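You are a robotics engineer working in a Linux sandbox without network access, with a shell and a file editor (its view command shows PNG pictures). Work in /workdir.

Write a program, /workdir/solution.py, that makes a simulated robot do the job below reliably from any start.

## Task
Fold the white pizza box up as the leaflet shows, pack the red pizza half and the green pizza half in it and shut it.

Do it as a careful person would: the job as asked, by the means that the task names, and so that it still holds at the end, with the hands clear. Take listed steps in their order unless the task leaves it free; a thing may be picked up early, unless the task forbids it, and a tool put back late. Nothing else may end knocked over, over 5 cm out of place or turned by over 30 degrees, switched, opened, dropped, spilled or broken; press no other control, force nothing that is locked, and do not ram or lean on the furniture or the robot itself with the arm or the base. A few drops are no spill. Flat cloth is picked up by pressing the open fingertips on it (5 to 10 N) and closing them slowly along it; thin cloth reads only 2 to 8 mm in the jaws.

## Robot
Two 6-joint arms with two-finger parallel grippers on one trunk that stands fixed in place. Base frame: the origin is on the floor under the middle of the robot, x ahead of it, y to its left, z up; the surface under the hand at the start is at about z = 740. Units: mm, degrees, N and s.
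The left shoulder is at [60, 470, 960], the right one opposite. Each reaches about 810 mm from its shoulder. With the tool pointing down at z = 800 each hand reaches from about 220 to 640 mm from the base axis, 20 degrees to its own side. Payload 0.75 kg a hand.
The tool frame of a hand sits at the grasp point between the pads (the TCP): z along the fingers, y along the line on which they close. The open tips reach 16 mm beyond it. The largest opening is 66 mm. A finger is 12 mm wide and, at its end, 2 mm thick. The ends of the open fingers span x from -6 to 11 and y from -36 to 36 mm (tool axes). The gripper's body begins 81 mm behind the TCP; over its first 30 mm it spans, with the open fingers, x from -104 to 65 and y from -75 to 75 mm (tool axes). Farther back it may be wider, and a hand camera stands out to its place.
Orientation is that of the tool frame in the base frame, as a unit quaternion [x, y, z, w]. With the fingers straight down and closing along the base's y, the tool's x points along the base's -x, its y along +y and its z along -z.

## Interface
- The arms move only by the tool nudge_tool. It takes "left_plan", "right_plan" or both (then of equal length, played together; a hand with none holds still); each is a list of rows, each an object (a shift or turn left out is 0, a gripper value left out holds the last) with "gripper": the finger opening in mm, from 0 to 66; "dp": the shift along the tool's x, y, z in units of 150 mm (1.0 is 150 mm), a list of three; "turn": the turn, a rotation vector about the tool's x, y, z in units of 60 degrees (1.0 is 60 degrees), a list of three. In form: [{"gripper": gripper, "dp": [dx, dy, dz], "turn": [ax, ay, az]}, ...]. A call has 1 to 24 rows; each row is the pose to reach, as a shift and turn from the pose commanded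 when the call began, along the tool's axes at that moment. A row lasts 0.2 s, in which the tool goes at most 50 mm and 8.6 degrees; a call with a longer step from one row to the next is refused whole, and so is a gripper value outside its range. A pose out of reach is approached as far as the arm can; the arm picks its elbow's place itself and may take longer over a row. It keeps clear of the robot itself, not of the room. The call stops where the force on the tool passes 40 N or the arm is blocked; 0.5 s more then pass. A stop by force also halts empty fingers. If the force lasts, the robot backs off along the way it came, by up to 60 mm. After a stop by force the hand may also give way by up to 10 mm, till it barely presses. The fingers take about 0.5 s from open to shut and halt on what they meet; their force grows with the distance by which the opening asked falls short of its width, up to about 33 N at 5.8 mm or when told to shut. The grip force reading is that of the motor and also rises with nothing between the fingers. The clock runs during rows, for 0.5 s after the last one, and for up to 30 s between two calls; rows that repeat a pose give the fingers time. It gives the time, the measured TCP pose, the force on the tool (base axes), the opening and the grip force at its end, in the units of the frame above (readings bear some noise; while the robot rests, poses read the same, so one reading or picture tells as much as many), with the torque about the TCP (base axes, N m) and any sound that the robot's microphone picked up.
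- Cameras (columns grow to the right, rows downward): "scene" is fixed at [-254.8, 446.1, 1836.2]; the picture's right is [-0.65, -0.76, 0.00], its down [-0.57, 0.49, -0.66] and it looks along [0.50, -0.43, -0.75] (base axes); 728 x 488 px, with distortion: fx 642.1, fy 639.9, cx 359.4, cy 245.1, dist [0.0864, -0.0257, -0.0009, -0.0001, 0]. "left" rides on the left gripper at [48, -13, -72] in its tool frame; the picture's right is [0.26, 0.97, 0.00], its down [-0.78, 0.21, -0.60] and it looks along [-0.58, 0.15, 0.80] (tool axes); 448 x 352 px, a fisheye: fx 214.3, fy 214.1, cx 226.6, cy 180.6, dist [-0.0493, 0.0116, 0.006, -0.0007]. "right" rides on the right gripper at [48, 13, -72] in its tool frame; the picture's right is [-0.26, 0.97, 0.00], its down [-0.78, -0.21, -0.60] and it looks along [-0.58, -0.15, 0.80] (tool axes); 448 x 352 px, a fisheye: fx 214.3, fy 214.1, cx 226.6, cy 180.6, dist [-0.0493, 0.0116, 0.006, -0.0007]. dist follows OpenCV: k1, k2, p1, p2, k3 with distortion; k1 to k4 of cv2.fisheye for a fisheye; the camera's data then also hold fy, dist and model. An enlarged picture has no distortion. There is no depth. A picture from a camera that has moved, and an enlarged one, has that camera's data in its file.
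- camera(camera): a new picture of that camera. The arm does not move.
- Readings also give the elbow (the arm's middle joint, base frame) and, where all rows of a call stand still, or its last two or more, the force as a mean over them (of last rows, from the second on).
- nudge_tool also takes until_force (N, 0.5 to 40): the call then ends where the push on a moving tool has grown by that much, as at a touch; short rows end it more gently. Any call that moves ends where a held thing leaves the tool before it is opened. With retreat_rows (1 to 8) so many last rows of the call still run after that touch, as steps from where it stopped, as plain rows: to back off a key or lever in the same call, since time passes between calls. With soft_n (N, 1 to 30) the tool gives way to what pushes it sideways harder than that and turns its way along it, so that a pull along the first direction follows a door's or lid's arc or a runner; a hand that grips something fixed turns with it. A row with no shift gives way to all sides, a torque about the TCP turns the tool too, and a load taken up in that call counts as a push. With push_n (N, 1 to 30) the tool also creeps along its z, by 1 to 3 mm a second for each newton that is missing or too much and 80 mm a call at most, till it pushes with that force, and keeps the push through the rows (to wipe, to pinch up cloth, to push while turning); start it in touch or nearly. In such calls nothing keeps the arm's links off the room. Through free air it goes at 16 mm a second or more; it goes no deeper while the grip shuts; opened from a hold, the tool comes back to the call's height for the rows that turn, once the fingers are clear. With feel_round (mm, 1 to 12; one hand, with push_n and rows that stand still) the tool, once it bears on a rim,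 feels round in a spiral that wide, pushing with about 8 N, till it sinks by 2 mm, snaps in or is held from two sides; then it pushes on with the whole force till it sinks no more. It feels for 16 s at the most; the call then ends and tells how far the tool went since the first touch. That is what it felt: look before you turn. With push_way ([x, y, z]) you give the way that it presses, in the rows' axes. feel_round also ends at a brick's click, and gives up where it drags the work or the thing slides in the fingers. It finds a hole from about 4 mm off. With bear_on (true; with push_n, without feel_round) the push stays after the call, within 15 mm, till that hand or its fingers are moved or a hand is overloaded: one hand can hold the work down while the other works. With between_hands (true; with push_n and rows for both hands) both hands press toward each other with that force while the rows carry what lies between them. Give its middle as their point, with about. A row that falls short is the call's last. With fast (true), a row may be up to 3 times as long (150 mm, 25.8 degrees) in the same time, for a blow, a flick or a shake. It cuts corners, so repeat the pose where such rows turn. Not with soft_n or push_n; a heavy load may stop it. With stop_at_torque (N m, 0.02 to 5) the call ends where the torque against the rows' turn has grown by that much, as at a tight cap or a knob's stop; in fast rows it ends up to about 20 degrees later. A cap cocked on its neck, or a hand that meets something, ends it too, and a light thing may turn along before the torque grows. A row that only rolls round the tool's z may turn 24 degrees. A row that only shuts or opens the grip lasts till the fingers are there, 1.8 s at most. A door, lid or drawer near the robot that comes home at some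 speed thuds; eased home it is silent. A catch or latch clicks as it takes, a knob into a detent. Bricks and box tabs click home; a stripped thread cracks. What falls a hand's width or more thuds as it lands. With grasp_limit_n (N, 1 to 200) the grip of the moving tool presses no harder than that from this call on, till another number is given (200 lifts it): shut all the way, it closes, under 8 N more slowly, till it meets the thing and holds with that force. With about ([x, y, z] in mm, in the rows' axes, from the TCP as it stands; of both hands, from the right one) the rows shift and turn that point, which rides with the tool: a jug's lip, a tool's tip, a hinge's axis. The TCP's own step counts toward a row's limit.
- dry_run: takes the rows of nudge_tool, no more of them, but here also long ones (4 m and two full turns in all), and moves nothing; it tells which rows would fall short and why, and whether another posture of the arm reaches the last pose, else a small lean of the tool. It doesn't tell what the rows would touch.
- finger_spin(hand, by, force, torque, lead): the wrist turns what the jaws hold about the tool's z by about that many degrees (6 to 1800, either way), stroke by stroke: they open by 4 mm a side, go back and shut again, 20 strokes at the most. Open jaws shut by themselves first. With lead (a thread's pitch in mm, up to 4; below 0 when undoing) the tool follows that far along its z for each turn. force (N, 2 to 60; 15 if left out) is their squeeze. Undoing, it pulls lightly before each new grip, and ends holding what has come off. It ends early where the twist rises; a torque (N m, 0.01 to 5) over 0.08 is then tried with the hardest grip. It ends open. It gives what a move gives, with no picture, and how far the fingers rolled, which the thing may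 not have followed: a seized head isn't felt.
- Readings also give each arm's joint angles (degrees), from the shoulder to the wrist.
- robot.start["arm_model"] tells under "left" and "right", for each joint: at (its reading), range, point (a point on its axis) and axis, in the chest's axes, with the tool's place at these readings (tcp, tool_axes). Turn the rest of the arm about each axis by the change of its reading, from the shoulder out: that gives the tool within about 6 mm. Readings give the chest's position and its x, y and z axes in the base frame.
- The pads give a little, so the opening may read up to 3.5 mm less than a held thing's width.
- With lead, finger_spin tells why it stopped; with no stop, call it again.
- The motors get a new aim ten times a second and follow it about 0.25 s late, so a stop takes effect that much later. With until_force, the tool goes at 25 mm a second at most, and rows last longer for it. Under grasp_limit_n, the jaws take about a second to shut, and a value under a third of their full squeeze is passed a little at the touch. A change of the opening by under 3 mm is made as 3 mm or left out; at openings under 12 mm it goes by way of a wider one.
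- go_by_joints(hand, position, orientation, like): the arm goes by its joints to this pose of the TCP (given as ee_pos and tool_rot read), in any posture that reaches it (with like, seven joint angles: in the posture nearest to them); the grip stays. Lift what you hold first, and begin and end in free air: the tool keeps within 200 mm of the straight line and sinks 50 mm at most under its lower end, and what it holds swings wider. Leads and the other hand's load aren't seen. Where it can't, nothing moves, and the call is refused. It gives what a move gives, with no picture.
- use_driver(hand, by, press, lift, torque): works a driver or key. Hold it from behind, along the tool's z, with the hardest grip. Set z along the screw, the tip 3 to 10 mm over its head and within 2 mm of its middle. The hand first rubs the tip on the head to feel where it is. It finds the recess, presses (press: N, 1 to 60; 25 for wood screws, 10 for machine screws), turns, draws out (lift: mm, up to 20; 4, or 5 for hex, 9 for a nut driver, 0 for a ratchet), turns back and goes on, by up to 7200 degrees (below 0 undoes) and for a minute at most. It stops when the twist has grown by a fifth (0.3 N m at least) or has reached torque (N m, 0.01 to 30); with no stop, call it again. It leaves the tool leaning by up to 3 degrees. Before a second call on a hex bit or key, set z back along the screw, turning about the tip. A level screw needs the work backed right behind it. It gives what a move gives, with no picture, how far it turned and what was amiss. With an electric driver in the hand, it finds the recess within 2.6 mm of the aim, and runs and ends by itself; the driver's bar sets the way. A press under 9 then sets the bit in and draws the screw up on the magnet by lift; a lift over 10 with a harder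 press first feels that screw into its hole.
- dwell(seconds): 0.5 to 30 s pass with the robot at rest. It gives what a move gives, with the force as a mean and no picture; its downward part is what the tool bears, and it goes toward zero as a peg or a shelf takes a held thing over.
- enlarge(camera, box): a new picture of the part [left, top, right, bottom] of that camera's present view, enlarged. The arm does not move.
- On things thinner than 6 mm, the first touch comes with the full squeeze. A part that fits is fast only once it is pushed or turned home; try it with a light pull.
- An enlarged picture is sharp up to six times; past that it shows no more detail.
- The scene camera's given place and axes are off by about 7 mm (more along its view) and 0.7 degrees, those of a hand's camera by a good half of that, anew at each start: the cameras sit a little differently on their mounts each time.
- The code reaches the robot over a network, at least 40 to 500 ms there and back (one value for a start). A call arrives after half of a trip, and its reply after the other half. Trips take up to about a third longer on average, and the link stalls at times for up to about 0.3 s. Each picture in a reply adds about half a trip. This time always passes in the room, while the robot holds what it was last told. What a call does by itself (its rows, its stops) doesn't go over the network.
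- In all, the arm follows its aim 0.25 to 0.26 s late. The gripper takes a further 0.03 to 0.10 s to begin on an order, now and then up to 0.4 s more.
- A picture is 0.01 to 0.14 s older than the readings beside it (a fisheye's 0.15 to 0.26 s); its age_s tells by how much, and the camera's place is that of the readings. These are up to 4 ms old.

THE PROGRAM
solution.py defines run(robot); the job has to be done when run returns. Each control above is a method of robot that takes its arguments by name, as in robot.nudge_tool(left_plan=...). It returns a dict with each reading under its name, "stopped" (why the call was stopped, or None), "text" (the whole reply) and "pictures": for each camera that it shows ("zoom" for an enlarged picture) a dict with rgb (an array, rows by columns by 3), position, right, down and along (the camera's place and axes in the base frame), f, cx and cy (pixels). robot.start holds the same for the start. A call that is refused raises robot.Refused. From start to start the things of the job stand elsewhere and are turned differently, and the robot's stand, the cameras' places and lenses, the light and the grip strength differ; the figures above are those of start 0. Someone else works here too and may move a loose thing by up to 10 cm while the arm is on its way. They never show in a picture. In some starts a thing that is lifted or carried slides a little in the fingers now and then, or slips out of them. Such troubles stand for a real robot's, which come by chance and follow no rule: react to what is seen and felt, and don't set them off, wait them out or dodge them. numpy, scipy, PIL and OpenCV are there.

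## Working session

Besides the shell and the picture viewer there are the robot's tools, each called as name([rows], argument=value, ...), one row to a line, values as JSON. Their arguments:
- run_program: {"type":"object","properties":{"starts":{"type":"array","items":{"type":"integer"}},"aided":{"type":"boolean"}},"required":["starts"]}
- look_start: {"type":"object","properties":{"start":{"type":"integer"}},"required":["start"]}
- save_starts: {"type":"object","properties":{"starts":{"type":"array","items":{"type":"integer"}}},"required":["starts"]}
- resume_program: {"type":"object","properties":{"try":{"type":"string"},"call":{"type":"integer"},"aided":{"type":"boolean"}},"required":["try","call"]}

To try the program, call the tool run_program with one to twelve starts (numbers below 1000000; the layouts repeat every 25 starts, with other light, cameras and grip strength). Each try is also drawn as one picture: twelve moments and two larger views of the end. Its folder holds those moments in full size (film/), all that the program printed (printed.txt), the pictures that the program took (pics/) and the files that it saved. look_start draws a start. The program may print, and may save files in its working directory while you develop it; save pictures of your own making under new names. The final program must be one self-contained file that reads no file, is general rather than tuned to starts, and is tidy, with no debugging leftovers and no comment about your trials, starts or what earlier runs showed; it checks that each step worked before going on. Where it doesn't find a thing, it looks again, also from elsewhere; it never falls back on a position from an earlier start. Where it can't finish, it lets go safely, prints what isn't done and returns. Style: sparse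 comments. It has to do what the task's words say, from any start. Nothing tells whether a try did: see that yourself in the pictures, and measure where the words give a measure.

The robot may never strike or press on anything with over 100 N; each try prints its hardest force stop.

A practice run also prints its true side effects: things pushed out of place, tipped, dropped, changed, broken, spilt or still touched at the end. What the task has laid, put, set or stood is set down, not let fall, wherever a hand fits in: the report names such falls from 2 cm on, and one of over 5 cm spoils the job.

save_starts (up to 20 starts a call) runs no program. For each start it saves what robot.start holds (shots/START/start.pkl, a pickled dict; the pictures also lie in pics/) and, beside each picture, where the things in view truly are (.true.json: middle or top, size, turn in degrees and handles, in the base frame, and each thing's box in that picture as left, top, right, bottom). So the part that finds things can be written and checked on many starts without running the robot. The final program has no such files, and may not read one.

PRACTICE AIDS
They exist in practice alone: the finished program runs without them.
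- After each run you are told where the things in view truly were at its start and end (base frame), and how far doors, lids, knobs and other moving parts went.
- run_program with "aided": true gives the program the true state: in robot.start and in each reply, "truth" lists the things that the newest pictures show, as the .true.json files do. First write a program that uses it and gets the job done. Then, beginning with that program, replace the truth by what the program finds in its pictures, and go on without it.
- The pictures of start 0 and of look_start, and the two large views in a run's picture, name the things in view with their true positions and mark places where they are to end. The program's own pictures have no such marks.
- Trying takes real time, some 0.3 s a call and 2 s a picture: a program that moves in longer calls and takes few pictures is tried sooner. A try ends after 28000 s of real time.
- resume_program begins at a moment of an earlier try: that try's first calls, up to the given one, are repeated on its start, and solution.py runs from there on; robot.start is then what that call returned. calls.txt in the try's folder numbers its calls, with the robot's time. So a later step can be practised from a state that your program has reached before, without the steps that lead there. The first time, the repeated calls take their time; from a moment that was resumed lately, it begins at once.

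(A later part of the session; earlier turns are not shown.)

```bash
cd /workdir && cat dev/head.py dev/model.py dev/arm.py
```

```text
"""Folds the pizza box as its leaflet shows, packs both pizza halves in it and shuts it."""
import re
from collections import Counter
from copy import copy
from functools import partial
from itertools import product

import cv2
import numpy as np
from scipy.ndimage import map_coordinates
from scipy.optimize import least_squares
from scipy.spatial.transform import Rotation

HANDS = ('left', 'right')
TABLE = 740.0
UP = np.array([0.0, 0.0, 1.0])


class Retry(Exception):
    """A step has to be broken off and begun anew after another look."""


class Failed(Exception):
    """The job can't be finished."""


# ---------------------------------------------------------------- geometry
def unit(v):
    v = np.asarray(v, float)
    return v / np.linalg.norm(v, axis=-1, keepdims=True)


def rot(v):
    angle = np.sqrt(v[0] ** 2 + v[1] ** 2 + v[2] ** 2)
    if angle < 1e-12:
        return np.eye(3)
    x, y, z = v[0] / angle, v[1] / angle, v[2] / angle
    K = np.array([[0, -z, y], [z, 0, -x], [-y, x, 0]])
    return np.eye(3) + np.sin(angle) * K + (1 - np.cos(angle)) * K @ K


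def rotvec(R):
    return Rotation.from_matrix(R).as_rotvec()


def pose(p, R):
    T = np.eye(4)
    T[:3, :3], T[:3, 3] = R, p
    return T


def inv(T):
    return pose(-T[:3, :3].T @ T[:3, 3], T[:3, :3].T)


def apply(T, points):
    return np.asarray(points, float) @ T[:3, :3].T + T[:3, 3]


def small(x):
    """The pose of a shift in mm and a rotation vector in degrees."""
    return pose(x[:3], rot(np.radians(x[3:6])))


def gap(A, B):
    """Shift (mm) and turn (degrees) from A to B, in the outer axes."""
    return np.r_[B[:3, 3] - A[:3, 3], np.degrees(rotvec(B[:3, :3] @ A[:3, :3].T))]


def shifted(T, by):
    return pose(T[:3, 3] + by, T[:3, :3])


def blend(A, B, t):
    return pose(A[:3, 3] + (B[:3, 3] - A[:3, 3]) * t, A[:3, :3] @ rot(rotvec(A[:3, :3].T @ B[:3, :3]) * t))


def planar(x, y, yaw):
    return pose([x, y, TABLE], rot(UP * np.radians(yaw)))


def heading(T):
    return np.degrees(np.arctan2(T[1, 0], T[0, 0]))


def frame(z, y):
    z = unit(z)
    y = unit(np.asarray(y, float) - z * np.dot(y, z))
    return np.column_stack([np.cross(y, z), y, z])


def sind(a):
    return np.sin(np.radians(a))


def cosd(a):
    return np.cos(np.radians(a))


# ---------------------------------------------------------------- the box
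# Box frame: origin on the table under the middle of the base, +Y to the front wall, +X to the left side.
CARD = 3.0


def mirrored(points):
    return [(-x, y) for x, y in points[::-1]]


def whole(half):
    return half + mirrored(half)


def blank_panels():
    """Name -> (parent, point on the crease, way from the crease into the panel, outline when flat)."""
    panels = {
        'base': (None, (0, 0), (0, 0), whole([(76.5, -69), (76.5, 69)])),
        'front': ('base', (0, 69), (0, 1), whole([(76.5, 69), (77.8, 75), (77.8, 114)])),
        'top': ('front', (0, 114), (0, 1), whole([(73.5, 114), (73.5, 121)])),
        'inner': ('top', (0, 121), (0, 1), whole([(73.5, 121), (70.6, 164.3), (59, 164.3), (57, 167.3),
                                                  (26, 167.3), (24, 164.3)])),
        'back': ('base', (0, -69), (0, -1), whole([(76.5, -114), (76.5, -69)])),
        'lid': ('back', (0, -114), (0, -1), whole([(72.5, -242), (72.5, -114)])),
        'flap': ('lid', (0, -242), (0, -1), whole([(55.7, -278.7), (67, -242)])),
    }
    pairs = {
        'side': ('base', (76.5, 0), (1, 0), [(76.5, -66), (121.2, -66), (121.2, 66), (76.5, 66)]),
        'fear': ('side', (0, 66), (0, 1), [(79.6, 66), (119.5, 66), (119.5, 105), (109.5, 125), (79.6, 125)]),
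        'bear': ('side', (0, -66), (0, -1), [(79.6, -117.6), (109.5, -117.6), (119.5, -98), (119.5, -66), (79.6, -66)]),
        'wing': ('lid', (72.2, 0), (1, 0), [(72.2, -235.3), (108.9, -221), (108.9, -160.6), (101.5, -146.5),
                                            (93.5, -134.5), (86.5, -126.5), (79, -122), (72.2, -120.8)]),
    }
    for name, (parent, (x, y), (u, v), outline) in pairs.items():
        paired = parent == 'side'
        panels[name + 'L'] = (parent + 'L' * paired, (x, y), (u, v), outline)
        panels[name + 'R'] = (parent + 'R' * paired, (-x, y), (-u, v), mirrored(outline))
    return panels


PANELS = blank_panels()
NAMES = list(PANELS)
HINGES = NAMES[1:]
SLOTS = [[(x, 61), (x, 65.6), (x + 36, 65.6), (x + 36, 61)] for x in (-59.5, 23.5)]


def panel_poses(angles):
    """Each panel's map from the flat blank's middle plane to the box frame."""
    poses = {'base': pose([0, 0, CARD / 2], np.eye(3))}
    for name in HINGES:
        parent, (x, y), (u, v), _ = PANELS[name]
        R = rot(np.array([v, -u, 0.0]) * np.radians(angles.get(name, 0.0)))
        poses[name] = poses[parent] @ pose(np.array([x, y, 0.0]) - R @ [x, y, 0.0], R)
    return poses


def within(outline, xy):
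    inside = np.zeros(len(xy), bool)
    for (x0, y0), (x1, y1) in zip(outline, outline[1:] + outline[:1]):
        if y0 != y1:
            inside ^= ((y0 > xy[:, 1]) != (y1 > xy[:, 1])) & (xy[:, 0] < x0 + (xy[:, 1] - y0) * (x1 - x0) / (y1 - y0))
    return inside


def edge_samples(spacing=4.0):
    """Points along all outlines: panel, place, outward normal and whether the edge is a crease."""
    rows = []
    for k, name in enumerate(NAMES):
        for outline in [PANELS[name][3]] + (SLOTS if name == 'base' else []):
            for a, b in zip(outline, outline[1:] + outline[:1]):
                a, b = np.array(a, float), np.array(b, float)
                n = int(round(np.linalg.norm(b - a) / spacing))
                out = unit([b[1] - a[1], a[0] - b[0]])
                rows += [(k, *(a + (b - a) * (i + .5) / n), *out) for i in range(n)]
    rows = np.array(rows)
    beyond = rows[:, 1:3] + .8 * rows[:, 3:5]
    crease = np.any([within(PANELS[n][3], beyond) & (rows[:, 0] != k) for k, n in enumerate(NAMES)], axis=0)
    flat = np.zeros((len(rows), 1))
    return rows[:, 0].astype(int), np.hstack([rows[:, 1:3], flat]), np.hstack([rows[:, 3:5], flat]), crease


EDGE_PANEL, EDGE_AT, EDGE_OUT, EDGE_CREASE = edge_samples()
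FLAT = np.stack(np.meshgrid(np.arange(-120, 121, 4.0), np.arange(-278, 168, 4.0), [0]), -1).reshape(-1, 3)
FACES = {name: FLAT[within(PANELS[name][3], FLAT[:, :2])] for name in NAMES}
OUTLINES = [np.vstack([np.linspace([*a, 0], [*b, 0], 8, endpoint=False) for a, b in zip(o, o[1:] + o[:1])])
            for *_, o in PANELS.values()]


# ---------------------------------------------------------------- the arms
TIP = np.array([3.4, 0.0, 16.5])                        # middle of the shut fingertips, tool axes
FRICTION = np.array([.29, .58, .36, .13, .10, .27])     # degrees by which each joint trails its aim
SAG = np.array([0, .135, .135, 0, 0, 0])                # degrees per N m of the arm's own weight
GIVE = np.array([.55, .27, .25, .6, .25, 3.0])          # degrees per N m of a load


def block(x, y, z):
    return np.array([(a, b, c) for a in x for b in y for c in z], float)


def hand_parts(width, side):
    """Convex hulls that cover the gripper, in tool axes."""
    finger = np.vstack([block((-1.6, 8.4), (0, 2.5), [16.5]), block((-25, 19), (5.5, 25), [-40]),
                        block((-27, 30), (7, 26), (-48, -60)), block((-20, 20), (7, 26), [-78])])
    finger[:, 1] += width / 2
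    return [finger, finger * [1, -1, 1], block((-22, 22), (-75, 75), (-76, -106)),
            block((38, 66), (-13 * side - 14, -13 * side + 14), (-71, -95)), block((-36, 32), (-24, 24), (-100, -215)),
            np.vstack([block((-62, -100), (-23, 23), [-100]), block((-30, -114), (-23, 23), (-118, -142))])]


class Arm:
    """An arm's kinematics, with what has been learned of its joint offsets and its camera's mount."""

    def __init__(self, hand, start):
        model = start['arm_model'][hand]
        self.hand, self.side = hand, 1 if hand == 'left' else -1
        self.used = [k for k, axis in enumerate(model['axis']) if np.any(axis)]
        chest = pose(start['chest position'], np.array(start['chest axes']).T)
        self.zero = np.array(model['at'])[self.used]
        self.limits = np.array(model['range'])[self.used]
        self.points = apply(chest, np.array(model['point'])[self.used])
        self.axes = unit(np.array(model['axis'])[self.used] @ chest[:3, :3].T)
        self.tool = chest @ pose(model['tcp'], Rotation.from_matrix(np.array(model['tool_axes']).T).as_matrix())
        self.offsets, self.base, self.mount, self.bias = np.zeros(6), np.zeros(3), np.zeros(6), np.zeros(6)
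        self.update(start)
        self.aim, self.goal, self.push = self.read, self.read, np.zeros(3)

    def update(self, reply):
        self.read = pose(reply[self.hand + '_ee_pos'], Rotation.from_quat(reply[self.hand + '_tool_rot']).as_matrix())
        self.q = np.array(reply[self.hand + '_joint angles'])[self.used]
        self.width = reply[self.hand + '_width']
        self.force = np.array(reply[self.hand + '_force'])
        self.torque = np.array(reply[self.hand + '_torque'])

    def forward(self, q):
        """The tool's pose, each joint's axis and a point on it."""
        R, p = np.eye(3), np.zeros(3)
        axes, points = [], []
        for angle, axis, point in zip(np.radians(q - self.zero), self.axes, self.points):
            axes.append(R @ axis)
            points.append(R @ point + p)
            R = R @ rot(axis * angle)
            p = points[-1] - R @ point
        return pose(p, R) @ self.tool, np.array(axes), np.array(points)

    def jacobian(self, q):
        T, axes, points = self.forward(q)
        return T, np.vstack([np.cross(axes, T[:3, 3] - points).T * np.pi / 180, axes.T])

    def solve(self, target, q):
        """Joint angles for a pose, found from q on, and how far they miss it."""
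        weight = np.array([1, 1, 1, 4, 4, 4.0])
        for _ in range(40):
            T, J = self.jacobian(q)
            miss, J = gap(T, target) * weight, J * weight[:, None]
            step = np.linalg.solve(J.T @ J + .02 * np.eye(6), J.T @ miss)
            if abs(step).max() < .01:
                break
            q = np.clip(q + step * min(1, 12 / abs(step).max()), *self.limits.T)
        return q, np.linalg.norm(miss)

    def joints_for(self, target, q):
        """The joint readings at which the tool truly is at the target."""
        q, miss = self.solve(shifted(target, -self.base), q + self.offsets)
        return q - self.offsets, miss

    def spans(self, target):
        """Whether the arm's length and the shoulder's range let the wrist get to where this pose needs it."""
        x, y, z = apply(target, [0, 0, -200]) - self.points[1]
        return np.linalg.norm([x, y, z]) < 596 and np.hypot(np.hypot(x, y) - 301, min(z - 53, 0)) < 298

    def follows(self, poses):
        q = posture(self, poses[0])
        for target in poses:
            q, miss = self.joints_for(target, q)
            if miss > 1 or q[4] < 12:
                return False
        return True

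    def error(self, q):
        """The map from where the tool is read to where it is."""
        return shifted(self.forward(q + self.offsets)[0], self.base) @ inv(self.forward(q)[0])

    def sag(self, q):
        T, axes, points = self.forward(q)
        loads = [(8, 1, .4 * points[1] + .6 * points[2]), (7, 2, .45 * points[2] + .55 * points[4]),
                 (8, 5, apply(T, [-10, 0, -120]))]
        torque = [sum(w * axes[j] @ np.cross(at - points[j], UP) for w, k, at in loads if k >= j) for j in range(6)]
        return SAG * torque / 1000 + self.bias

    def strain(self, q, push):
        """How far the joints' aims must lie ahead for the fingertips to push with that force."""
        T, axes, points = self.forward(q)
        return GIVE * (np.cross(axes, apply(T, TIP) - points) @ push) / 1000

    @property
    def true(self):
        return self.error(self.q) @ self.read

    @property
    def tip(self):
        return apply(self.true, TIP)

    def parts(self, q=None, width=None):
        """Convex hulls that cover the gripper and the links, in the base frame."""
        T, _, points = self.forward((self.q if q is None else q) + self.offsets)
        hulls = [apply(T, part) for part in hand_parts(self.width if width is None else width, self.side)]
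        cube = block((-1, 1), (-1, 1), (-1, 1))
        for a, b, radius in ((1, 2, 42), (2, 4, 32)):
            hulls.append(np.vstack([points[a] + radius * cube, points[b] + radius * cube]))
        return [hull + self.base for hull in hulls]


def tool_at(point, R, finger=0.0):
    """The tool's pose that puts a fingertip (so far along the tool's y from the middle) at a point."""
    return pose(point - R @ (TIP + [0, finger, 0]), R)


class Robot:
    """Moves the hands to true poses, making up for the joints' offsets, sag and friction."""

    def __init__(self, robot):
        self.robot = robot
        self.arms = {hand: Arm(hand, robot.start) for hand in HANDS}
        self.left, self.right = self.arms.values()
        self.heard, self.carrying, self.astray = '', False, False

    def call(self, name, **arguments):
        try:
            reply = self.last = getattr(self.robot, name)(**arguments)
        except self.robot.Refused as reason:
            raise Retry(f'{name} was refused: {reason}') from None
        if 'left_ee_pos' in reply:
            for arm in self.arms.values():
                arm.update(reply)
        self.heard += str(reply.get('heard', ''))
        return reply

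    def other(self, arm):
        return self.right if arm is self.left else self.left

    def swing(self, arm, target):
        """A long way through free air; it also makes the commanded pose known again."""
        q, _ = arm.joints_for(target, posture(arm, target))
        aim = arm.forward(q + arm.sag(q))[0]
        self.call('go_by_joints', hand=arm.hand, position=aim[:3, 3].tolist(), like=np.insert(q, 2, 0).tolist(),
                  orientation=Rotation.from_matrix(aim[:3, :3]).as_quat().tolist())
        arm.aim, arm.goal = aim, target

    def aims(self, arm, rows):
        """Poses to command so that the tool passes through the given ones with the given pushes."""
        q = arm.solve(arm.read, arm.q)[0]
        last = q + arm.strain(q, arm.push)
        way = np.clip((arm.solve(arm.aim, q)[0] - last - arm.sag(q)) / FRICTION, -1, 1)
        aims = []
        for target, push in rows:
            q, miss = arm.joints_for(target, q)
            if miss > 3:
                raise Retry(f'the {arm.hand} hand does not reach {target[:3, 3].round()}')
            ahead = q + arm.strain(q, push)
            way, last = np.clip(way + (ahead - last) / .07, -1, 1), ahead
            aims.append(arm.forward(ahead + arm.sag(q) + FRICTION * way)[0])
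        return aims

    def move(self, paths, grip=None, step=30.0, rest=0, **options):
        """Takes each arm of paths through its poses, or pairs of pose and push on the fingertips."""
        paths = {arm: [p if isinstance(p, tuple) else (p, np.zeros(3)) for p in (path if isinstance(path, list) else [path])]
                 for arm, path in paths.items()}
        rows = {arm: [(arm.goal, arm.push)] for arm in paths}
        for k in range(max(map(len, paths.values()))):
            legs = {arm: (*rows[arm][-1], *path[min(k, len(path) - 1)]) for arm, path in paths.items()}
            gaps = np.array([np.r_[gap(A, B), b - a] for A, a, B, b in legs.values()])
            count = int((np.linalg.norm(gaps.reshape(-1, 3, 3), axis=2) / [step, 5.5, 4]).max()) + 1
            for arm, (A, a, B, b) in legs.items():
                rows[arm] += [(blend(A, B, t), a + (b - a) * t) for t in np.arange(1, count + 1) / count]
        self.play({arm: rows[arm][1:] + rows[arm][-1:] * rest for arm in paths}, grip or {}, options)

    def play(self, rows, grip, options):
        """Commands the rows, in as many calls as it takes."""
        steps, last = [], {arm: arm.aim for arm in rows}
        for k, aims in enumerate(zip(*(self.aims(arm, path) for arm, path in rows.items()))):
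            gaps = np.reshape([gap(A, B) for A, B in zip(last.values(), aims)], (-1, 2, 3))
            count = int((np.linalg.norm(gaps, axis=2) / [48, 8.2]).max()) + 1
            steps += [(k, {arm: blend(last[arm], B, (n + 1) / count) for arm, B in zip(rows, aims)}) for n in range(count)]
            last = steps[-1][1]
        for first in range(0, len(steps), 24):
            batch, plans = steps[first:first + 24], {}
            for arm in rows:
                moves = [inv(arm.aim) @ aims[arm] for _, aims in batch]
                plan = [{'dp': (D[:3, 3] / 150).tolist(), 'turn': (np.degrees(rotvec(D[:3, :3])) / 60).tolist()} for D in moves]
                if arm in grip:
                    plan[0]['gripper'] = float(grip[arm])
                plans[arm.hand + '_plan'] = plan
            reply = self.call('nudge_tool', **plans, **options)
            stopped, short = reply['stopped'], re.search(r'(\w+) hand out of reach.*?row (\d+).*', reply['text'])
            if stopped:
                self.take_stock()
                if self.carrying or 'held thing' not in stopped:
                    raise Retry(stopped)
                # Card that gives way between the fingers reads as a lost hold: take up the pushes again and go on.
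                k = batch[min(len(batch), max([1, *map(int, re.findall(r'row (\d+)', stopped))])) - 1][0]
                return self.play({arm: [path[max(k - 1, 0)]] * 3 + path[k:] for arm, path in rows.items()}, grip, options)
            k, aims = batch[min(int(short[2]), len(batch)) - 1 if short else -1]
            for arm in rows:
                arm.aim, (arm.goal, arm.push) = aims[arm], rows[arm][k]
            if short:
                self.astray = True
                raise Retry(short[0])

    def take_stock(self):
        """Takes the hands to be commanded to where they are, as they are after a stop."""
        self.astray = True
        for arm in self.arms.values():
            arm.aim, arm.goal, arm.push = arm.forward(arm.q + arm.sag(arm.q))[0], arm.true, np.zeros(3)

    def reach(self, paths, grip=None, within=1.2, **options):
        """A move through free air that is corrected till the fingertips are where they should be."""
        for _ in range(4):
            before = {arm: arm.q for arm in paths}
            self.move(paths, grip, **options)
            for arm in paths:
                q = arm.solve(arm.read, arm.q)[0]
                wanted = arm.joints_for(arm.goal, q)[0]
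                gain = np.where(abs(q - before[arm]) > .15, .5, .35) * [1, 1, 1, .5, 1, .5]
                arm.bias = np.clip(arm.bias + gain * np.clip(wanted - q, -.4, .4), -1.5, 1.5)
            paths, grip = {arm: arm.goal for arm in paths if np.linalg.norm(arm.tip - apply(arm.goal, TIP)) > within}, None
            if not paths:
                break


def posture(arm, target):
    """A first guess of the joint angles for a pose, with the elbow up and the wrist bent downward."""
    wrist = apply(target, [0, 0, -200]) - arm.points[1]
    q = np.array([-arm.side * np.degrees(np.arctan2(wrist[1], wrist[0])), 20, 100, 0, 50, 0])
    guesses = [arm.solve(target, q + [0, 0, 0, 0, 0, roll]) for roll in (0, -100, 100)]
    return min(guesses, key=lambda g: g[1] + 5 * (g[0][4] < 0) + abs(g[0][5]) / 100)[0]
```

```bash
cd /workdir && cat dev/vision.py dev/find.py dev/pizza.py dev/cal.py dev/eyes.py
```

```text
# ---------------------------------------------------------------- pictures
def sample(image, uv):
    return map_coordinates(image, [uv[..., 1], uv[..., 0]], order=1, mode='nearest')


class View:
    """A picture, its camera's pose, and the pixels that the robot itself hides."""

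    def __init__(self, picture, place=None, slack=(7.0, .7)):
        self.data, self.slack = picture, slack
        self.rgb = picture['rgb'].astype(np.float32)
        axes = np.array([picture['right'], picture['down'], picture['along']]).T
        self.given = pose(picture['position'], Rotation.from_matrix(axes).as_matrix())
        self.pose = self.given if place is None else place @ self.given
        self.pale = cv2.GaussianBlur(self.rgb.min(axis=2), (0, 0), .7) + 12
        self.height, self.width = self.pale.shape
        r, g, b = np.moveaxis(cv2.GaussianBlur(self.rgb, (0, 0), 1) + 1, -1, 0)
        self.card = np.clip((b / r - .58) / .18, 0, 1) * np.clip((g - 30) / 30, 0, 1) * np.clip((r / g - .65) / .15, 0, 1)
        self.hidden = np.zeros(self.pale.shape, np.uint8)
        if picture.get('model') == 'fisheye':
            rows, columns = np.indices(self.pale.shape)
            self.hidden[np.hypot(columns - picture['cx'], rows - picture['cy']) > 1.0 * picture['f']] = 1

    def project(self, points, at=None):
        data, at = self.data, self.pose if at is None else at
        x, y, z = np.moveaxis((points - at[:3, 3]) @ at[:3, :3], -1, 0)
        if data.get('model') == 'fisheye':
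            r = np.hypot(x, y) + 1e-9
            angle = np.arctan2(r, z)
            scale = angle * np.polyval([*data['dist'][::-1], 1], np.minimum(angle, 1.3) ** 2) / r
            x, y = x * scale, y * scale
        else:
            x, y = x / np.maximum(z, 1), y / np.maximum(z, 1)
            if data.get('model') == 'radial':
                k1, k2, p1, p2, k3 = data['dist']
                r2 = np.minimum(x * x + y * y, 1.5)
                scale = 1 + r2 * (k1 + r2 * (k2 + r2 * k3))
                x, y = (x * scale + 2 * p1 * x * y + p2 * (r2 + 2 * x * x),
                        y * scale + 2 * p2 * x * y + p1 * (r2 + 2 * y * y))
        return np.stack([data['f'] * x + data['cx'], data.get('fy', data['f']) * y + data['cy']], -1)

    def hide(self, hulls, margin=3):
        mask = np.zeros_like(self.hidden)
        for hull in hulls:
            points = np.vstack([t * hull[:, None] + (1 - t) * hull for t in (.25, .5)]).reshape(-1, 3)
            ahead = unit(points - self.pose[:3, 3]) @ self.pose[:3, 2] > .15
            if ahead.sum() > 2:
                cv2.fillConvexPoly(mask, cv2.convexHull(self.project(points[ahead]).round().astype(np.int32)), 1)
        self.hidden |= cv2.dilate(mask, np.ones((2 * margin + 1,) * 2, np.uint8))

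    def shows(self, uv):
        u, v = np.moveaxis(uv.round().astype(int), -1, 0)
        inside = (u > 2) & (u < self.width - 3) & (v > 2) & (v < self.height - 3)
        return inside & (self.hidden[v.clip(0, self.height - 1), u.clip(0, self.width - 1)] == 0)

    def normals(self, points, along, out, at=None):
        """The pixels of edge points and the edges' outward normals in the picture."""
        uv = self.project(points, at)
        n = unit(self.project(points + .3 * along, at) - uv + 1e-9)[:, ::-1] * [1, -1]
        return uv, n * np.sign(((self.project(points + .3 * out, at) - uv) * n).sum(1))[:, None]


def find_edges(image, uv, n, reach, either=False):
    """How far out along each normal the picture falls from bright to dark, and how steeply."""
    s = np.arange(-reach - 1, reach + 1.1, .5)
    profile = sample(image, uv[:, None] + s[:, None] * n[:, None])
    fall = (profile[:, :-2] - profile[:, 2:]) / np.maximum(profile[:, :-2], profile[:, 2:]) ** .5
    fall = fall / profile.max(1)[:, None] ** .5
    fall = np.where(np.reshape(either, (-1, 1)), abs(fall), fall)
    s = s[1:-1]
    k = np.argmax(np.minimum(fall, .25 + .3 * fall) * np.exp(-.7 * (s / reach) ** 2), 1).clip(1, len(s) - 2)
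    a, b, c = (fall[np.arange(len(k)), k + i] for i in (-1, 0, 1))
    return s[k] + .5 * np.clip(.5 * (a - c) / np.minimum(a - 2 * b + c, -1e-6), -1, 1), b


def finger_edges(width):
    """Points on the fingers' outline as their own camera sees it, with tangents and outward ways."""
    lines = [((-1.4, 0, 16.5), (8.2, 0, 16.5), 8, (0, -1, 1)), ((-1.4, 0, 16.5), (-13.8, 3.4, -18.5), 14, (-1, -1, 0)),
             ((8.2, 2.8, 16.5), (14.3, 15.5, -13.5), 14, (1, 1, .3))]
    rows = np.array([(np.add(a, np.subtract(b, a) * t) + [0, width / 2, 0], unit(np.subtract(b, a)), out)
                     for a, b, count, out in lines for t in np.linspace(.12, .88, count)])
    return np.moveaxis(np.vstack([rows, rows * [1, -1, 1]]), 1, 0)


def fit_mount(view, arm):
    """How the hand camera sits on its mount, from the fingers' outline: estimate and information matrix."""
    points, along, out = finger_edges(arm.width)
    mount = inv(arm.read) @ view.given
    dark = 1000 / (cv2.GaussianBlur(view.rgb.max(axis=2), (0, 0), .6) + 25)
    coarse = np.log(cv2.GaussianBlur(dark, (0, 0), 1.5))
    shifts = np.stack(np.meshgrid(*[np.arange(-24, 25, 2)] * 2), -1).reshape(-1, 1, 2)
    options = []
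    for depth in range(-15, 16, 3):
        uv, n = view.normals(points, along, out, mount @ small([0, 0, depth, 0, 0, 0]))
        score = np.clip(sample(coarse, uv + shifts - 3 * n) - sample(coarse, uv + shifts + 3 * n), -.3, .4).sum(1)
        options.append((score.max(), [*(-.47 * shifts[score.argmax(), 0]), depth, 0, 0, 0]))
    x = np.array(max(options)[1], float)
    bright = -1000 / dark
    prior = np.diag(1 / MOUNT_SPREAD ** 2)
    for reach in (6, 4, 3, 2, 2):
        uv, n = view.normals(points, along, out, mount @ small(x))
        d, strength = find_edges(bright - bright.min() + 20, uv, n, reach)
        J = np.stack([((view.project(points, mount @ small(x + .01 * e)) - uv) * n).sum(1) / .01 for e in np.eye(6)], 1)
        w = (strength > .02) / (1 + (d / (.25 * reach)) ** 2)
        information = J.T @ (J * w[:, None])
        x = x + np.linalg.solve(information + prior, J.T @ (w * d) - prior @ x)
    return x, information


MOUNT_SPREAD = np.array([3, 3, 6, .25, .25, .25])


class Box:
    """Where the box stands and how far each crease is folded, in degrees."""

    def __init__(self, place, angles=None):
        self.pose = place
        self.angles = dict.fromkeys(HINGES, 0.0) | (angles or {})

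    def copy(self, **angles):
        return Box(self.pose.copy(), self.angles | angles)

    def panels(self):
        return {name: self.pose @ T for name, T in panel_poses(self.angles).items()}

    def points(self):
        return np.vstack([apply(T, FACES[name]) for name, T in self.panels().items()])

    def covers(self, eye, points, panels, own, nearer):
        """Whether the sight line to each point meets another panel, before the point or anywhere."""
        met = np.zeros(len(points), bool)
        for k, name in enumerate(NAMES):
            local = inv(panels[name])
            e, p = apply(local, eye), apply(local, points)
            face = np.sign(e[2]) * CARD / 2
            t = (e[2] - face) / np.where(abs(e[2] - p[:, 2]) < 1e-6, 1e-6, e[2] - p[:, 2])
            test = np.flatnonzero((t > 0) & (own != k) & ~met & ((t < .995) | (not nearer)))
            met[test] = within(PANELS[name][3], (e + t[test, None] * (p[test] - e))[:, :2])
        return met

    def edges(self, view):
        """The edge points that a view should show: panel, place, pixel, normal toward the dark, and whether faint."""
        panels, eye = self.panels(), view.pose[:3, 3]
        T = np.array([panels[name] for name in NAMES])[EDGE_PANEL]
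        middle = np.einsum('nij,nj->ni', T[:, :3, :3], EDGE_AT) + T[:, :3, 3]
        keep = view.shows(view.project(middle)) & ((middle - eye) @ view.pose[:3, 2] > 10)
        own, crease, T, middle = EDGE_PANEL[keep], EDGE_CREASE[keep], T[keep], middle[keep]
        out, sight = np.einsum('nij,nj->ni', T[:, :3, :3], EDGE_OUT[keep]), unit(eye - middle)
        along, facing = np.cross(T[:, :3, 2], out), (T[:, :3, 2] * sight).sum(1)
        face = T[:, :3, 2] * np.where(facing < 0, -1, 1)[:, None]
        aside = unit(np.cross(along, sight))
        aside *= np.sign((aside * out).sum(1) + 1e-9)[:, None]
        pixel = np.linalg.norm(middle - eye, axis=1)[:, None] / view.data['f']
        # A cut edge shows as a dark strip, which has a second border where card lies behind it.
        strip = ~crease & (CARD * (out * sight).sum(1) > .7 * pixel[:, 0])
        near, far = middle + CARD / 2 * np.where(crease[:, None], aside, face), middle - CARD / 2 * face
        backed = self.covers(eye, np.where(strip[:, None], far, near) + aside * (.5 + pixel), panels, own, False)
        seen = ~self.covers(eye, near - aside * pixel, panels, own, True) & ~self.covers(eye, near + aside * .3, panels, own, True)
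        first = seen & ~(backed & crease) & (abs(facing) > .12)
        second = seen & strip & backed & ~self.covers(eye, far + aside * (.5 + pixel), panels, own, True)
        points = np.vstack([near[first], far[second]])
        uv, n = view.normals(points, np.vstack([along[first], along[second]]), np.vstack([aside[first], -aside[second]]))
        return np.r_[own[first], own[second]], points, uv, n, np.r_[(backed & ~strip)[first], np.zeros(second.sum(), bool)]

    def mask(self, view):
        mask = np.zeros_like(view.hidden)
        for k, T in enumerate(self.panels().values()):
            outline = view.project(apply(T, OUTLINES[k]))
            cv2.fillPoly(mask, [(outline * 8).astype(np.int32)], 1, shift=3)
        return (mask > 0) & (view.hidden == 0)

    def evidence(self, views):
        """How strongly the pictures' edges and colours speak for this shape and place."""
        total = 0.0
        for view in views:
            _, _, uv, n, faint = self.edges(view)
            d, strength = find_edges(view.pale, uv, n, 2, faint)
            hit = np.clip(strength / np.where(faint, .04, .08), 0, 1) * np.exp(-.15 * d ** 2)
            total += (np.where(faint, .4, 1) * (2 * hit - .9)).sum() + .03 * (view.card[self.mask(view)] - .6).sum()
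        return total


def lineage(name):
    return [] if name == 'base' else [name] + lineage(PANELS[name][0])


MOVES = np.array([[hinge in lineage(name) for hinge in HINGES] for name in NAMES])


def fit_box(box, views, spread, reaches=(8, 6, 4, 3, 2, 2)):
    """Fits the box and the cameras to the pictures' edges.

    spread says how unsure the box is: 'shift', 'turn', 'lift', 'tilt' and the creases by name.
    Gives each view's share of matching edge points and the information matrix of all unknowns.
    """
    loose = [spread.get(k, .01) for k in ('shift', 'shift', 'lift', 'tilt', 'tilt', 'turn', *HINGES)]
    size = len(loose)
    prior = np.diag(1 / np.r_[loose, np.repeat([view.slack for view in views], 3)] ** 2)
    x = np.zeros(len(prior))
    for reach in reaches:
        panels = box.panels()
        creases = [(panels[h][:3, :3] @ [PANELS[h][2][1], -PANELS[h][2][0], 0], apply(panels[h], [*PANELS[h][1], 0]))
                   for h in HINGES]
        rows, found, weights, owners = [], [], [], []
        for k, view in enumerate(views):
            own, points, uv, n, faint = box.edges(view)
            zoom = max(1.0, view.data['f'] / np.linalg.norm(box.pose[:3, 3] - view.pose[:3, 3]) / 1.3)
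            d, strength = find_edges(view.pale, uv, n, round(reach * zoom), faint)
            G = np.stack([((view.project(points + .1 * e) - uv) * n).sum(1) / .1 for e in np.eye(3)], 1)
            J = np.zeros((len(d), len(x)))
            J[:, :3], J[:, 3:6] = G, np.radians(np.cross(points - box.pose[:3, 3], G))
            for j, (axis, origin) in enumerate(creases):
                J[:, 6 + j] = MOVES[own, j] * np.radians(np.cross(points - origin, G) @ axis)
            J[:, size + 6 * k:size + 6 * k + 6] = -np.hstack([G, np.radians(np.cross(points - view.pose[:3, 3], G))])
            good = (strength * zoom ** .5 > np.where(faint, .03, .06)) & view.shows(uv + d[:, None] * n)
            rows.append(J / zoom), found.append(d / zoom), weights.append(good * np.where(faint, .3, 1.0))
            owners.append(np.c_[own, np.full(len(d), k), faint])
        J, d, weight, step = np.vstack(rows), np.concatenate(found), np.concatenate(weights), np.zeros(len(x))
        for _ in range(4):
            w = weight / (1 + ((d - J @ step) / (.22 * reach)) ** 2)
            information = J.T @ (J * w[:, None])
            step = np.linalg.solve(information + prior, J.T @ (w * d) - prior @ x)
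        x += step
        box.pose = pose(box.pose[:3, 3] + step[:3], rot(np.radians(step[3:6])) @ box.pose[:3, :3])
        for name, change in zip(HINGES, step[6:size]):
            box.angles[name] += change
        for view, change in zip(views, step[size:].reshape(-1, 6)):
            view.pose = pose(view.pose[:3, 3] + change[:3], rot(np.radians(change[3:])) @ view.pose[:3, :3])
    return Fit(np.vstack(owners), (weight > 0) & (abs(d - J @ step) < 1.0), information, prior)


class Fit:
    def __init__(self, owners, matches, information, prior):
        self.panel, self.view, self.clear = owners[:, 0], owners[:, 1], owners[:, 2] == 0
        self.matches, self.information = matches, information
        self.spread = dict(zip(['x', 'y', 'z', 'roll', 'pitch', 'turn'] + HINGES,
                               np.sqrt(np.diag(np.linalg.inv(information + prior)))))

    def share(self, *names):
        """The share of the clear edge points of these panels that the pictures bear out, and their number."""
        chosen = self.clear & np.isin(self.panel, [NAMES.index(name) for name in names or NAMES])
        return self.matches[chosen].sum() / max(chosen.sum(), 1), chosen.sum()


def aim_camera(box, view, span=7):
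    """Turns the camera of a view, by up to span degrees, till the box's edges fall on the picture's."""
    _, points, uv, n, faint = box.edges(view)
    points, n = points[~faint], n[~faint]
    coarse = np.log(cv2.GaussianBlur(view.pale, (0, 0), 2))
    grid = np.arange(-span, span + .1)
    poses = [view.pose @ small([0, 0, 0, a, b, c]) for a in grid for b in grid for c in (-.6 * span, 0, .6 * span)]
    uv = np.array([view.project(points, at) for at in poses])
    score = np.clip(sample(coarse, uv - 3 * n) - sample(coarse, uv + 3 * n), 0, .6) * view.shows(uv)
    view.pose = poses[score.sum(1).argmax()]


CELL = 4.0
AREA = np.stack(np.meshgrid(np.arange(120, 800, CELL), np.arange(-480, 480, CELL)), -1)


def from_above(views, images, height, unseen=0.0):
    """The mean of the views' images over a level plane."""
    points = np.dstack([AREA, np.full(AREA.shape[:2], TABLE + height)])
    total, count = .1 * unseen, .1
    for view, image in zip(views, images):
        uv = view.project(points)
        shown = view.shows(uv) & ((points - view.pose[:3, 3]) @ view.pose[:3, 2] > 0)
        total, count = total + sample(image, uv) * shown, count + shown
    return (total / count).astype(np.float32)


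def find_box(box, views, turns):
    """The place on the table where a box of this shape best covers what looks like card, and how well."""
    points = apply(inv(box.pose), box.points())
    levels = (points[:, 2] / 20).round().astype(int)
    images = [view.card for view in views]
    maps = {level: from_above(views, images, 20 * level, .35) for level in {0, *levels}}
    best = -1, None
    for turn in turns:
        cells = (points @ rot(UP * np.radians(turn)).T / CELL).round().astype(int) + 85
        kernels = {level: np.zeros((171, 171), np.float32) for level in maps}
        for level, kernel in kernels.items():
            np.add.at(kernel, tuple(cells[levels == level, 1::-1].T), 1 / len(cells))
        covered = cv2.morphologyEx(np.uint8(sum(kernels.values()) > 0), cv2.MORPH_CLOSE, np.ones((3, 3)))
        ring = cv2.dilate(covered, np.ones((13, 13))) - covered
        kernels[0] -= ring / ring.sum()
        score = sum(cv2.filter2D(maps[level], -1, kernels[level], borderType=cv2.BORDER_CONSTANT) for level in maps)
        k = np.unravel_index(score.argmax(), score.shape)
        if score[k] > best[0]:
            best = score[k], planar(*AREA[k], turn)
    return best


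LOOSE = {'shift': 5, 'turn': 3, 'lift': .5, 'tilt': .2} | dict.fromkeys(HINGES, 3)
SHAPES = {(name,): [{name: a} for a in range(-60 * ('ear' in name), 125, 4)] for name in HINGES if name[-1] in 'LRp' and name != 'top'}
SHAPES = {('front', 'top', 'inner'): [{'front': a, 'top': b, 'inner': b} for a in range(0, 91, 6) for b in range(0, 91, 6)],
          ('back', 'lid'): [{'back': a, 'lid': b} for a in range(0, 91, 5) for b in range(-5, 96, 6)]} | SHAPES


class Reading:
    """A guess of the box's shape and place after it has been fitted to the pictures."""

    def __init__(self, guess, views, spread=LOOSE):
        self.box, self.views = guess.copy(), [copy(view) for view in views]
        self.fit = fit_box(self.box, self.views, spread)
        self.score = self.box.evidence(self.views)
        self.box.pose = planar(*self.box.pose[:2, 3], heading(self.box.pose))

    def doubts(self, *names):
        share, count = self.fit.share(*names)
        return share < .5 and count > 8


def read_box(guesses, views, worked):
    """The best reading of the pictures, with all angles tried for the crease last worked on and for any that fit badly."""
    best = max((Reading(guess, views) for guess in guesses), key=lambda reading: reading.score)
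    for names, shapes in SHAPES.items():
        if names == (worked,) or any(map(best.doubts, names)):
            shape = max(shapes, key=lambda shape: best.box.copy(**shape).evidence(best.views))
            other = Reading(best.box.copy(**shape), views)
            if other.score > best.score + 4 * (names != (worked,)):
                best = other
    return best


class Half:
    """A pizza half. Its frame lies under the middle of it, with x toward the round side."""

    def __init__(self, name, place):
        self.name, self.pose = name, place

    def outline(self):
        angles = np.linspace(-90, 90, 19)
        return apply(self.pose, np.c_[49.5 * cosd(angles) - 25, 49.5 * sind(angles), np.full(19, 16)])


# ---------------------------------------------------------------- looking
def hand_view(bot, arm, slack=(.7, .2)):
    picture = bot.call('camera', camera=arm.hand)['pictures'][arm.hand]
    view = View(picture, arm.error(arm.q), slack)
    view.pose = view.pose @ small(arm.mount)
    view.hide(arm.parts()[:3] + bot.other(arm).parts())
    return view


def tilted(lean, y):
    """Tool axes with the fingers leaning by these angles toward x and y, and closing along about y."""
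    return frame([np.tan(np.radians(lean[0])), np.tan(np.radians(lean[1])), -1], y)


def calibrate(bot, box):
    """Learns both arms' offsets from pictures of the flat blank, taken in several postures."""
    seen = {arm: [] for arm in bot.arms.values()}
    mounts = {arm: [] for arm in seen}
    for lean_x, lean_y, roll, x, y, height in ((5, 20, 45, -20, 130, 140), (-15, 30, 85, 0, 120, 95),
                                               (25, 25, 10, -30, 120, 80), (5, 28, 125, 20, 115, 85),
                                               (0, 8, 80, -30, 125, 60)):
        targets = {arm: tool_at(box.pose[:3, 3] + box.pose[:3, :3] @ [x, arm.side * y - 50, height],
                                tilted((lean_x, -arm.side * lean_y), [arm.side * sind(roll), cosd(roll), 0]))
                   for arm in seen}
        bot.move(targets, rest=2)
        for arm in seen:
            view = hand_view(bot, arm, slack=(15, 4))
            mounts[arm].append(fit_mount(view, arm))
            aim_camera(box, view)
            fit = fit_box(box.copy(), [view], {}, (10, 8, 6, 4, 3, 2, 2))
            if fit.share()[0] > .6 and fit.share()[1] > 100:
                seen[arm].append((arm.q, view.given, view.pose, fit.information[-6:, -6:]))
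    arms = list(seen)
    spread = np.r_[20, 20, 3, np.tile(np.r_[1, .4, .5, 2.5, 2, 2.5, 2.5, 2.5, 2.5, MOUNT_SPREAD], 2)]
    floor = np.diag(np.repeat([.4, .1], 3) ** 2)

    def misfits(x):
        moved = box.pose @ small([x[0], x[1], 0, 0, 0, x[2]]) @ inv(box.pose)
        out = [x / spread]
        for arm, values in zip(arms, x[3:].reshape(2, -1)):
            arm.offsets, arm.base, arm.mount = np.split(values, [6, 9])
            for q, given, found, information in seen[arm]:
                miss = gap(arm.error(q) @ given @ small(arm.mount), moved @ found)
                out.append(np.linalg.solve(np.linalg.cholesky(np.linalg.inv(information + 1e-3 * np.eye(6)) + floor), miss))
            for mount, information in mounts[arm]:
                out.append(np.linalg.cholesky(information / len(mounts[arm]) + 1e-3 * np.eye(6)).T @ (arm.mount - mount))
        return np.concatenate(out)

    result = least_squares(misfits, np.zeros(len(spread)), loss='soft_l1', f_scale=2)
    print('calibration %.2f' % np.sqrt(np.mean(misfits(result.x) ** 2)), [len(v) for v in seen.values()])
    box.pose = box.pose @ small([result.x[0], result.x[1], 0, 0, 0, result.x[2]])
    for arm in arms:
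        arm.goal = arm.true


class Eyes:
    """Keeps track of where the box and the pizza halves are."""

    def __init__(self, robot):
        self.bot = Robot(robot)
        self.left, self.right = self.bot.left, self.bot.right

    def at(self, *point):
        return apply(self.box.pose, point)

    def lookout(self, x, y, height):
        return {arm: tool_at([x, y + 125 * arm.side, TABLE + height], tilted((5, -14 * arm.side), (0, 1, 0)))
                for arm in (self.left, self.right)}

    def withdraw(self, targets):
        """Takes both hands up to these poses, also after a move that was broken off."""
        for attempt in range(5):
            try:
                if attempt:
                    self.bot.take_stock()
                    self.bot.move({arm: shifted(arm.goal, [15 * (arm.goal[0, 3] < 330), 15 * arm.side, 25]) for arm in targets})
                self.hover(targets)
                self.bot.move(targets, dict.fromkeys(targets, 66), rest=2)
                if self.bot.astray:
                    for arm, T in targets.items():
                        self.bot.swing(arm, T)
                    self.bot.astray = False
                return
            except Retry as reason:
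                print(f'withdrawing: {reason}')
        raise Failed('the hands do not come clear')

    def overview(self):
        x, y, _ = self.at(-15, -45, 0)
        targets = self.lookout(np.clip(x, 280, 400), np.clip(y, -120, 120), 195)
        self.withdraw(targets)
        return [hand_view(self.bot, arm) for arm in targets]
```

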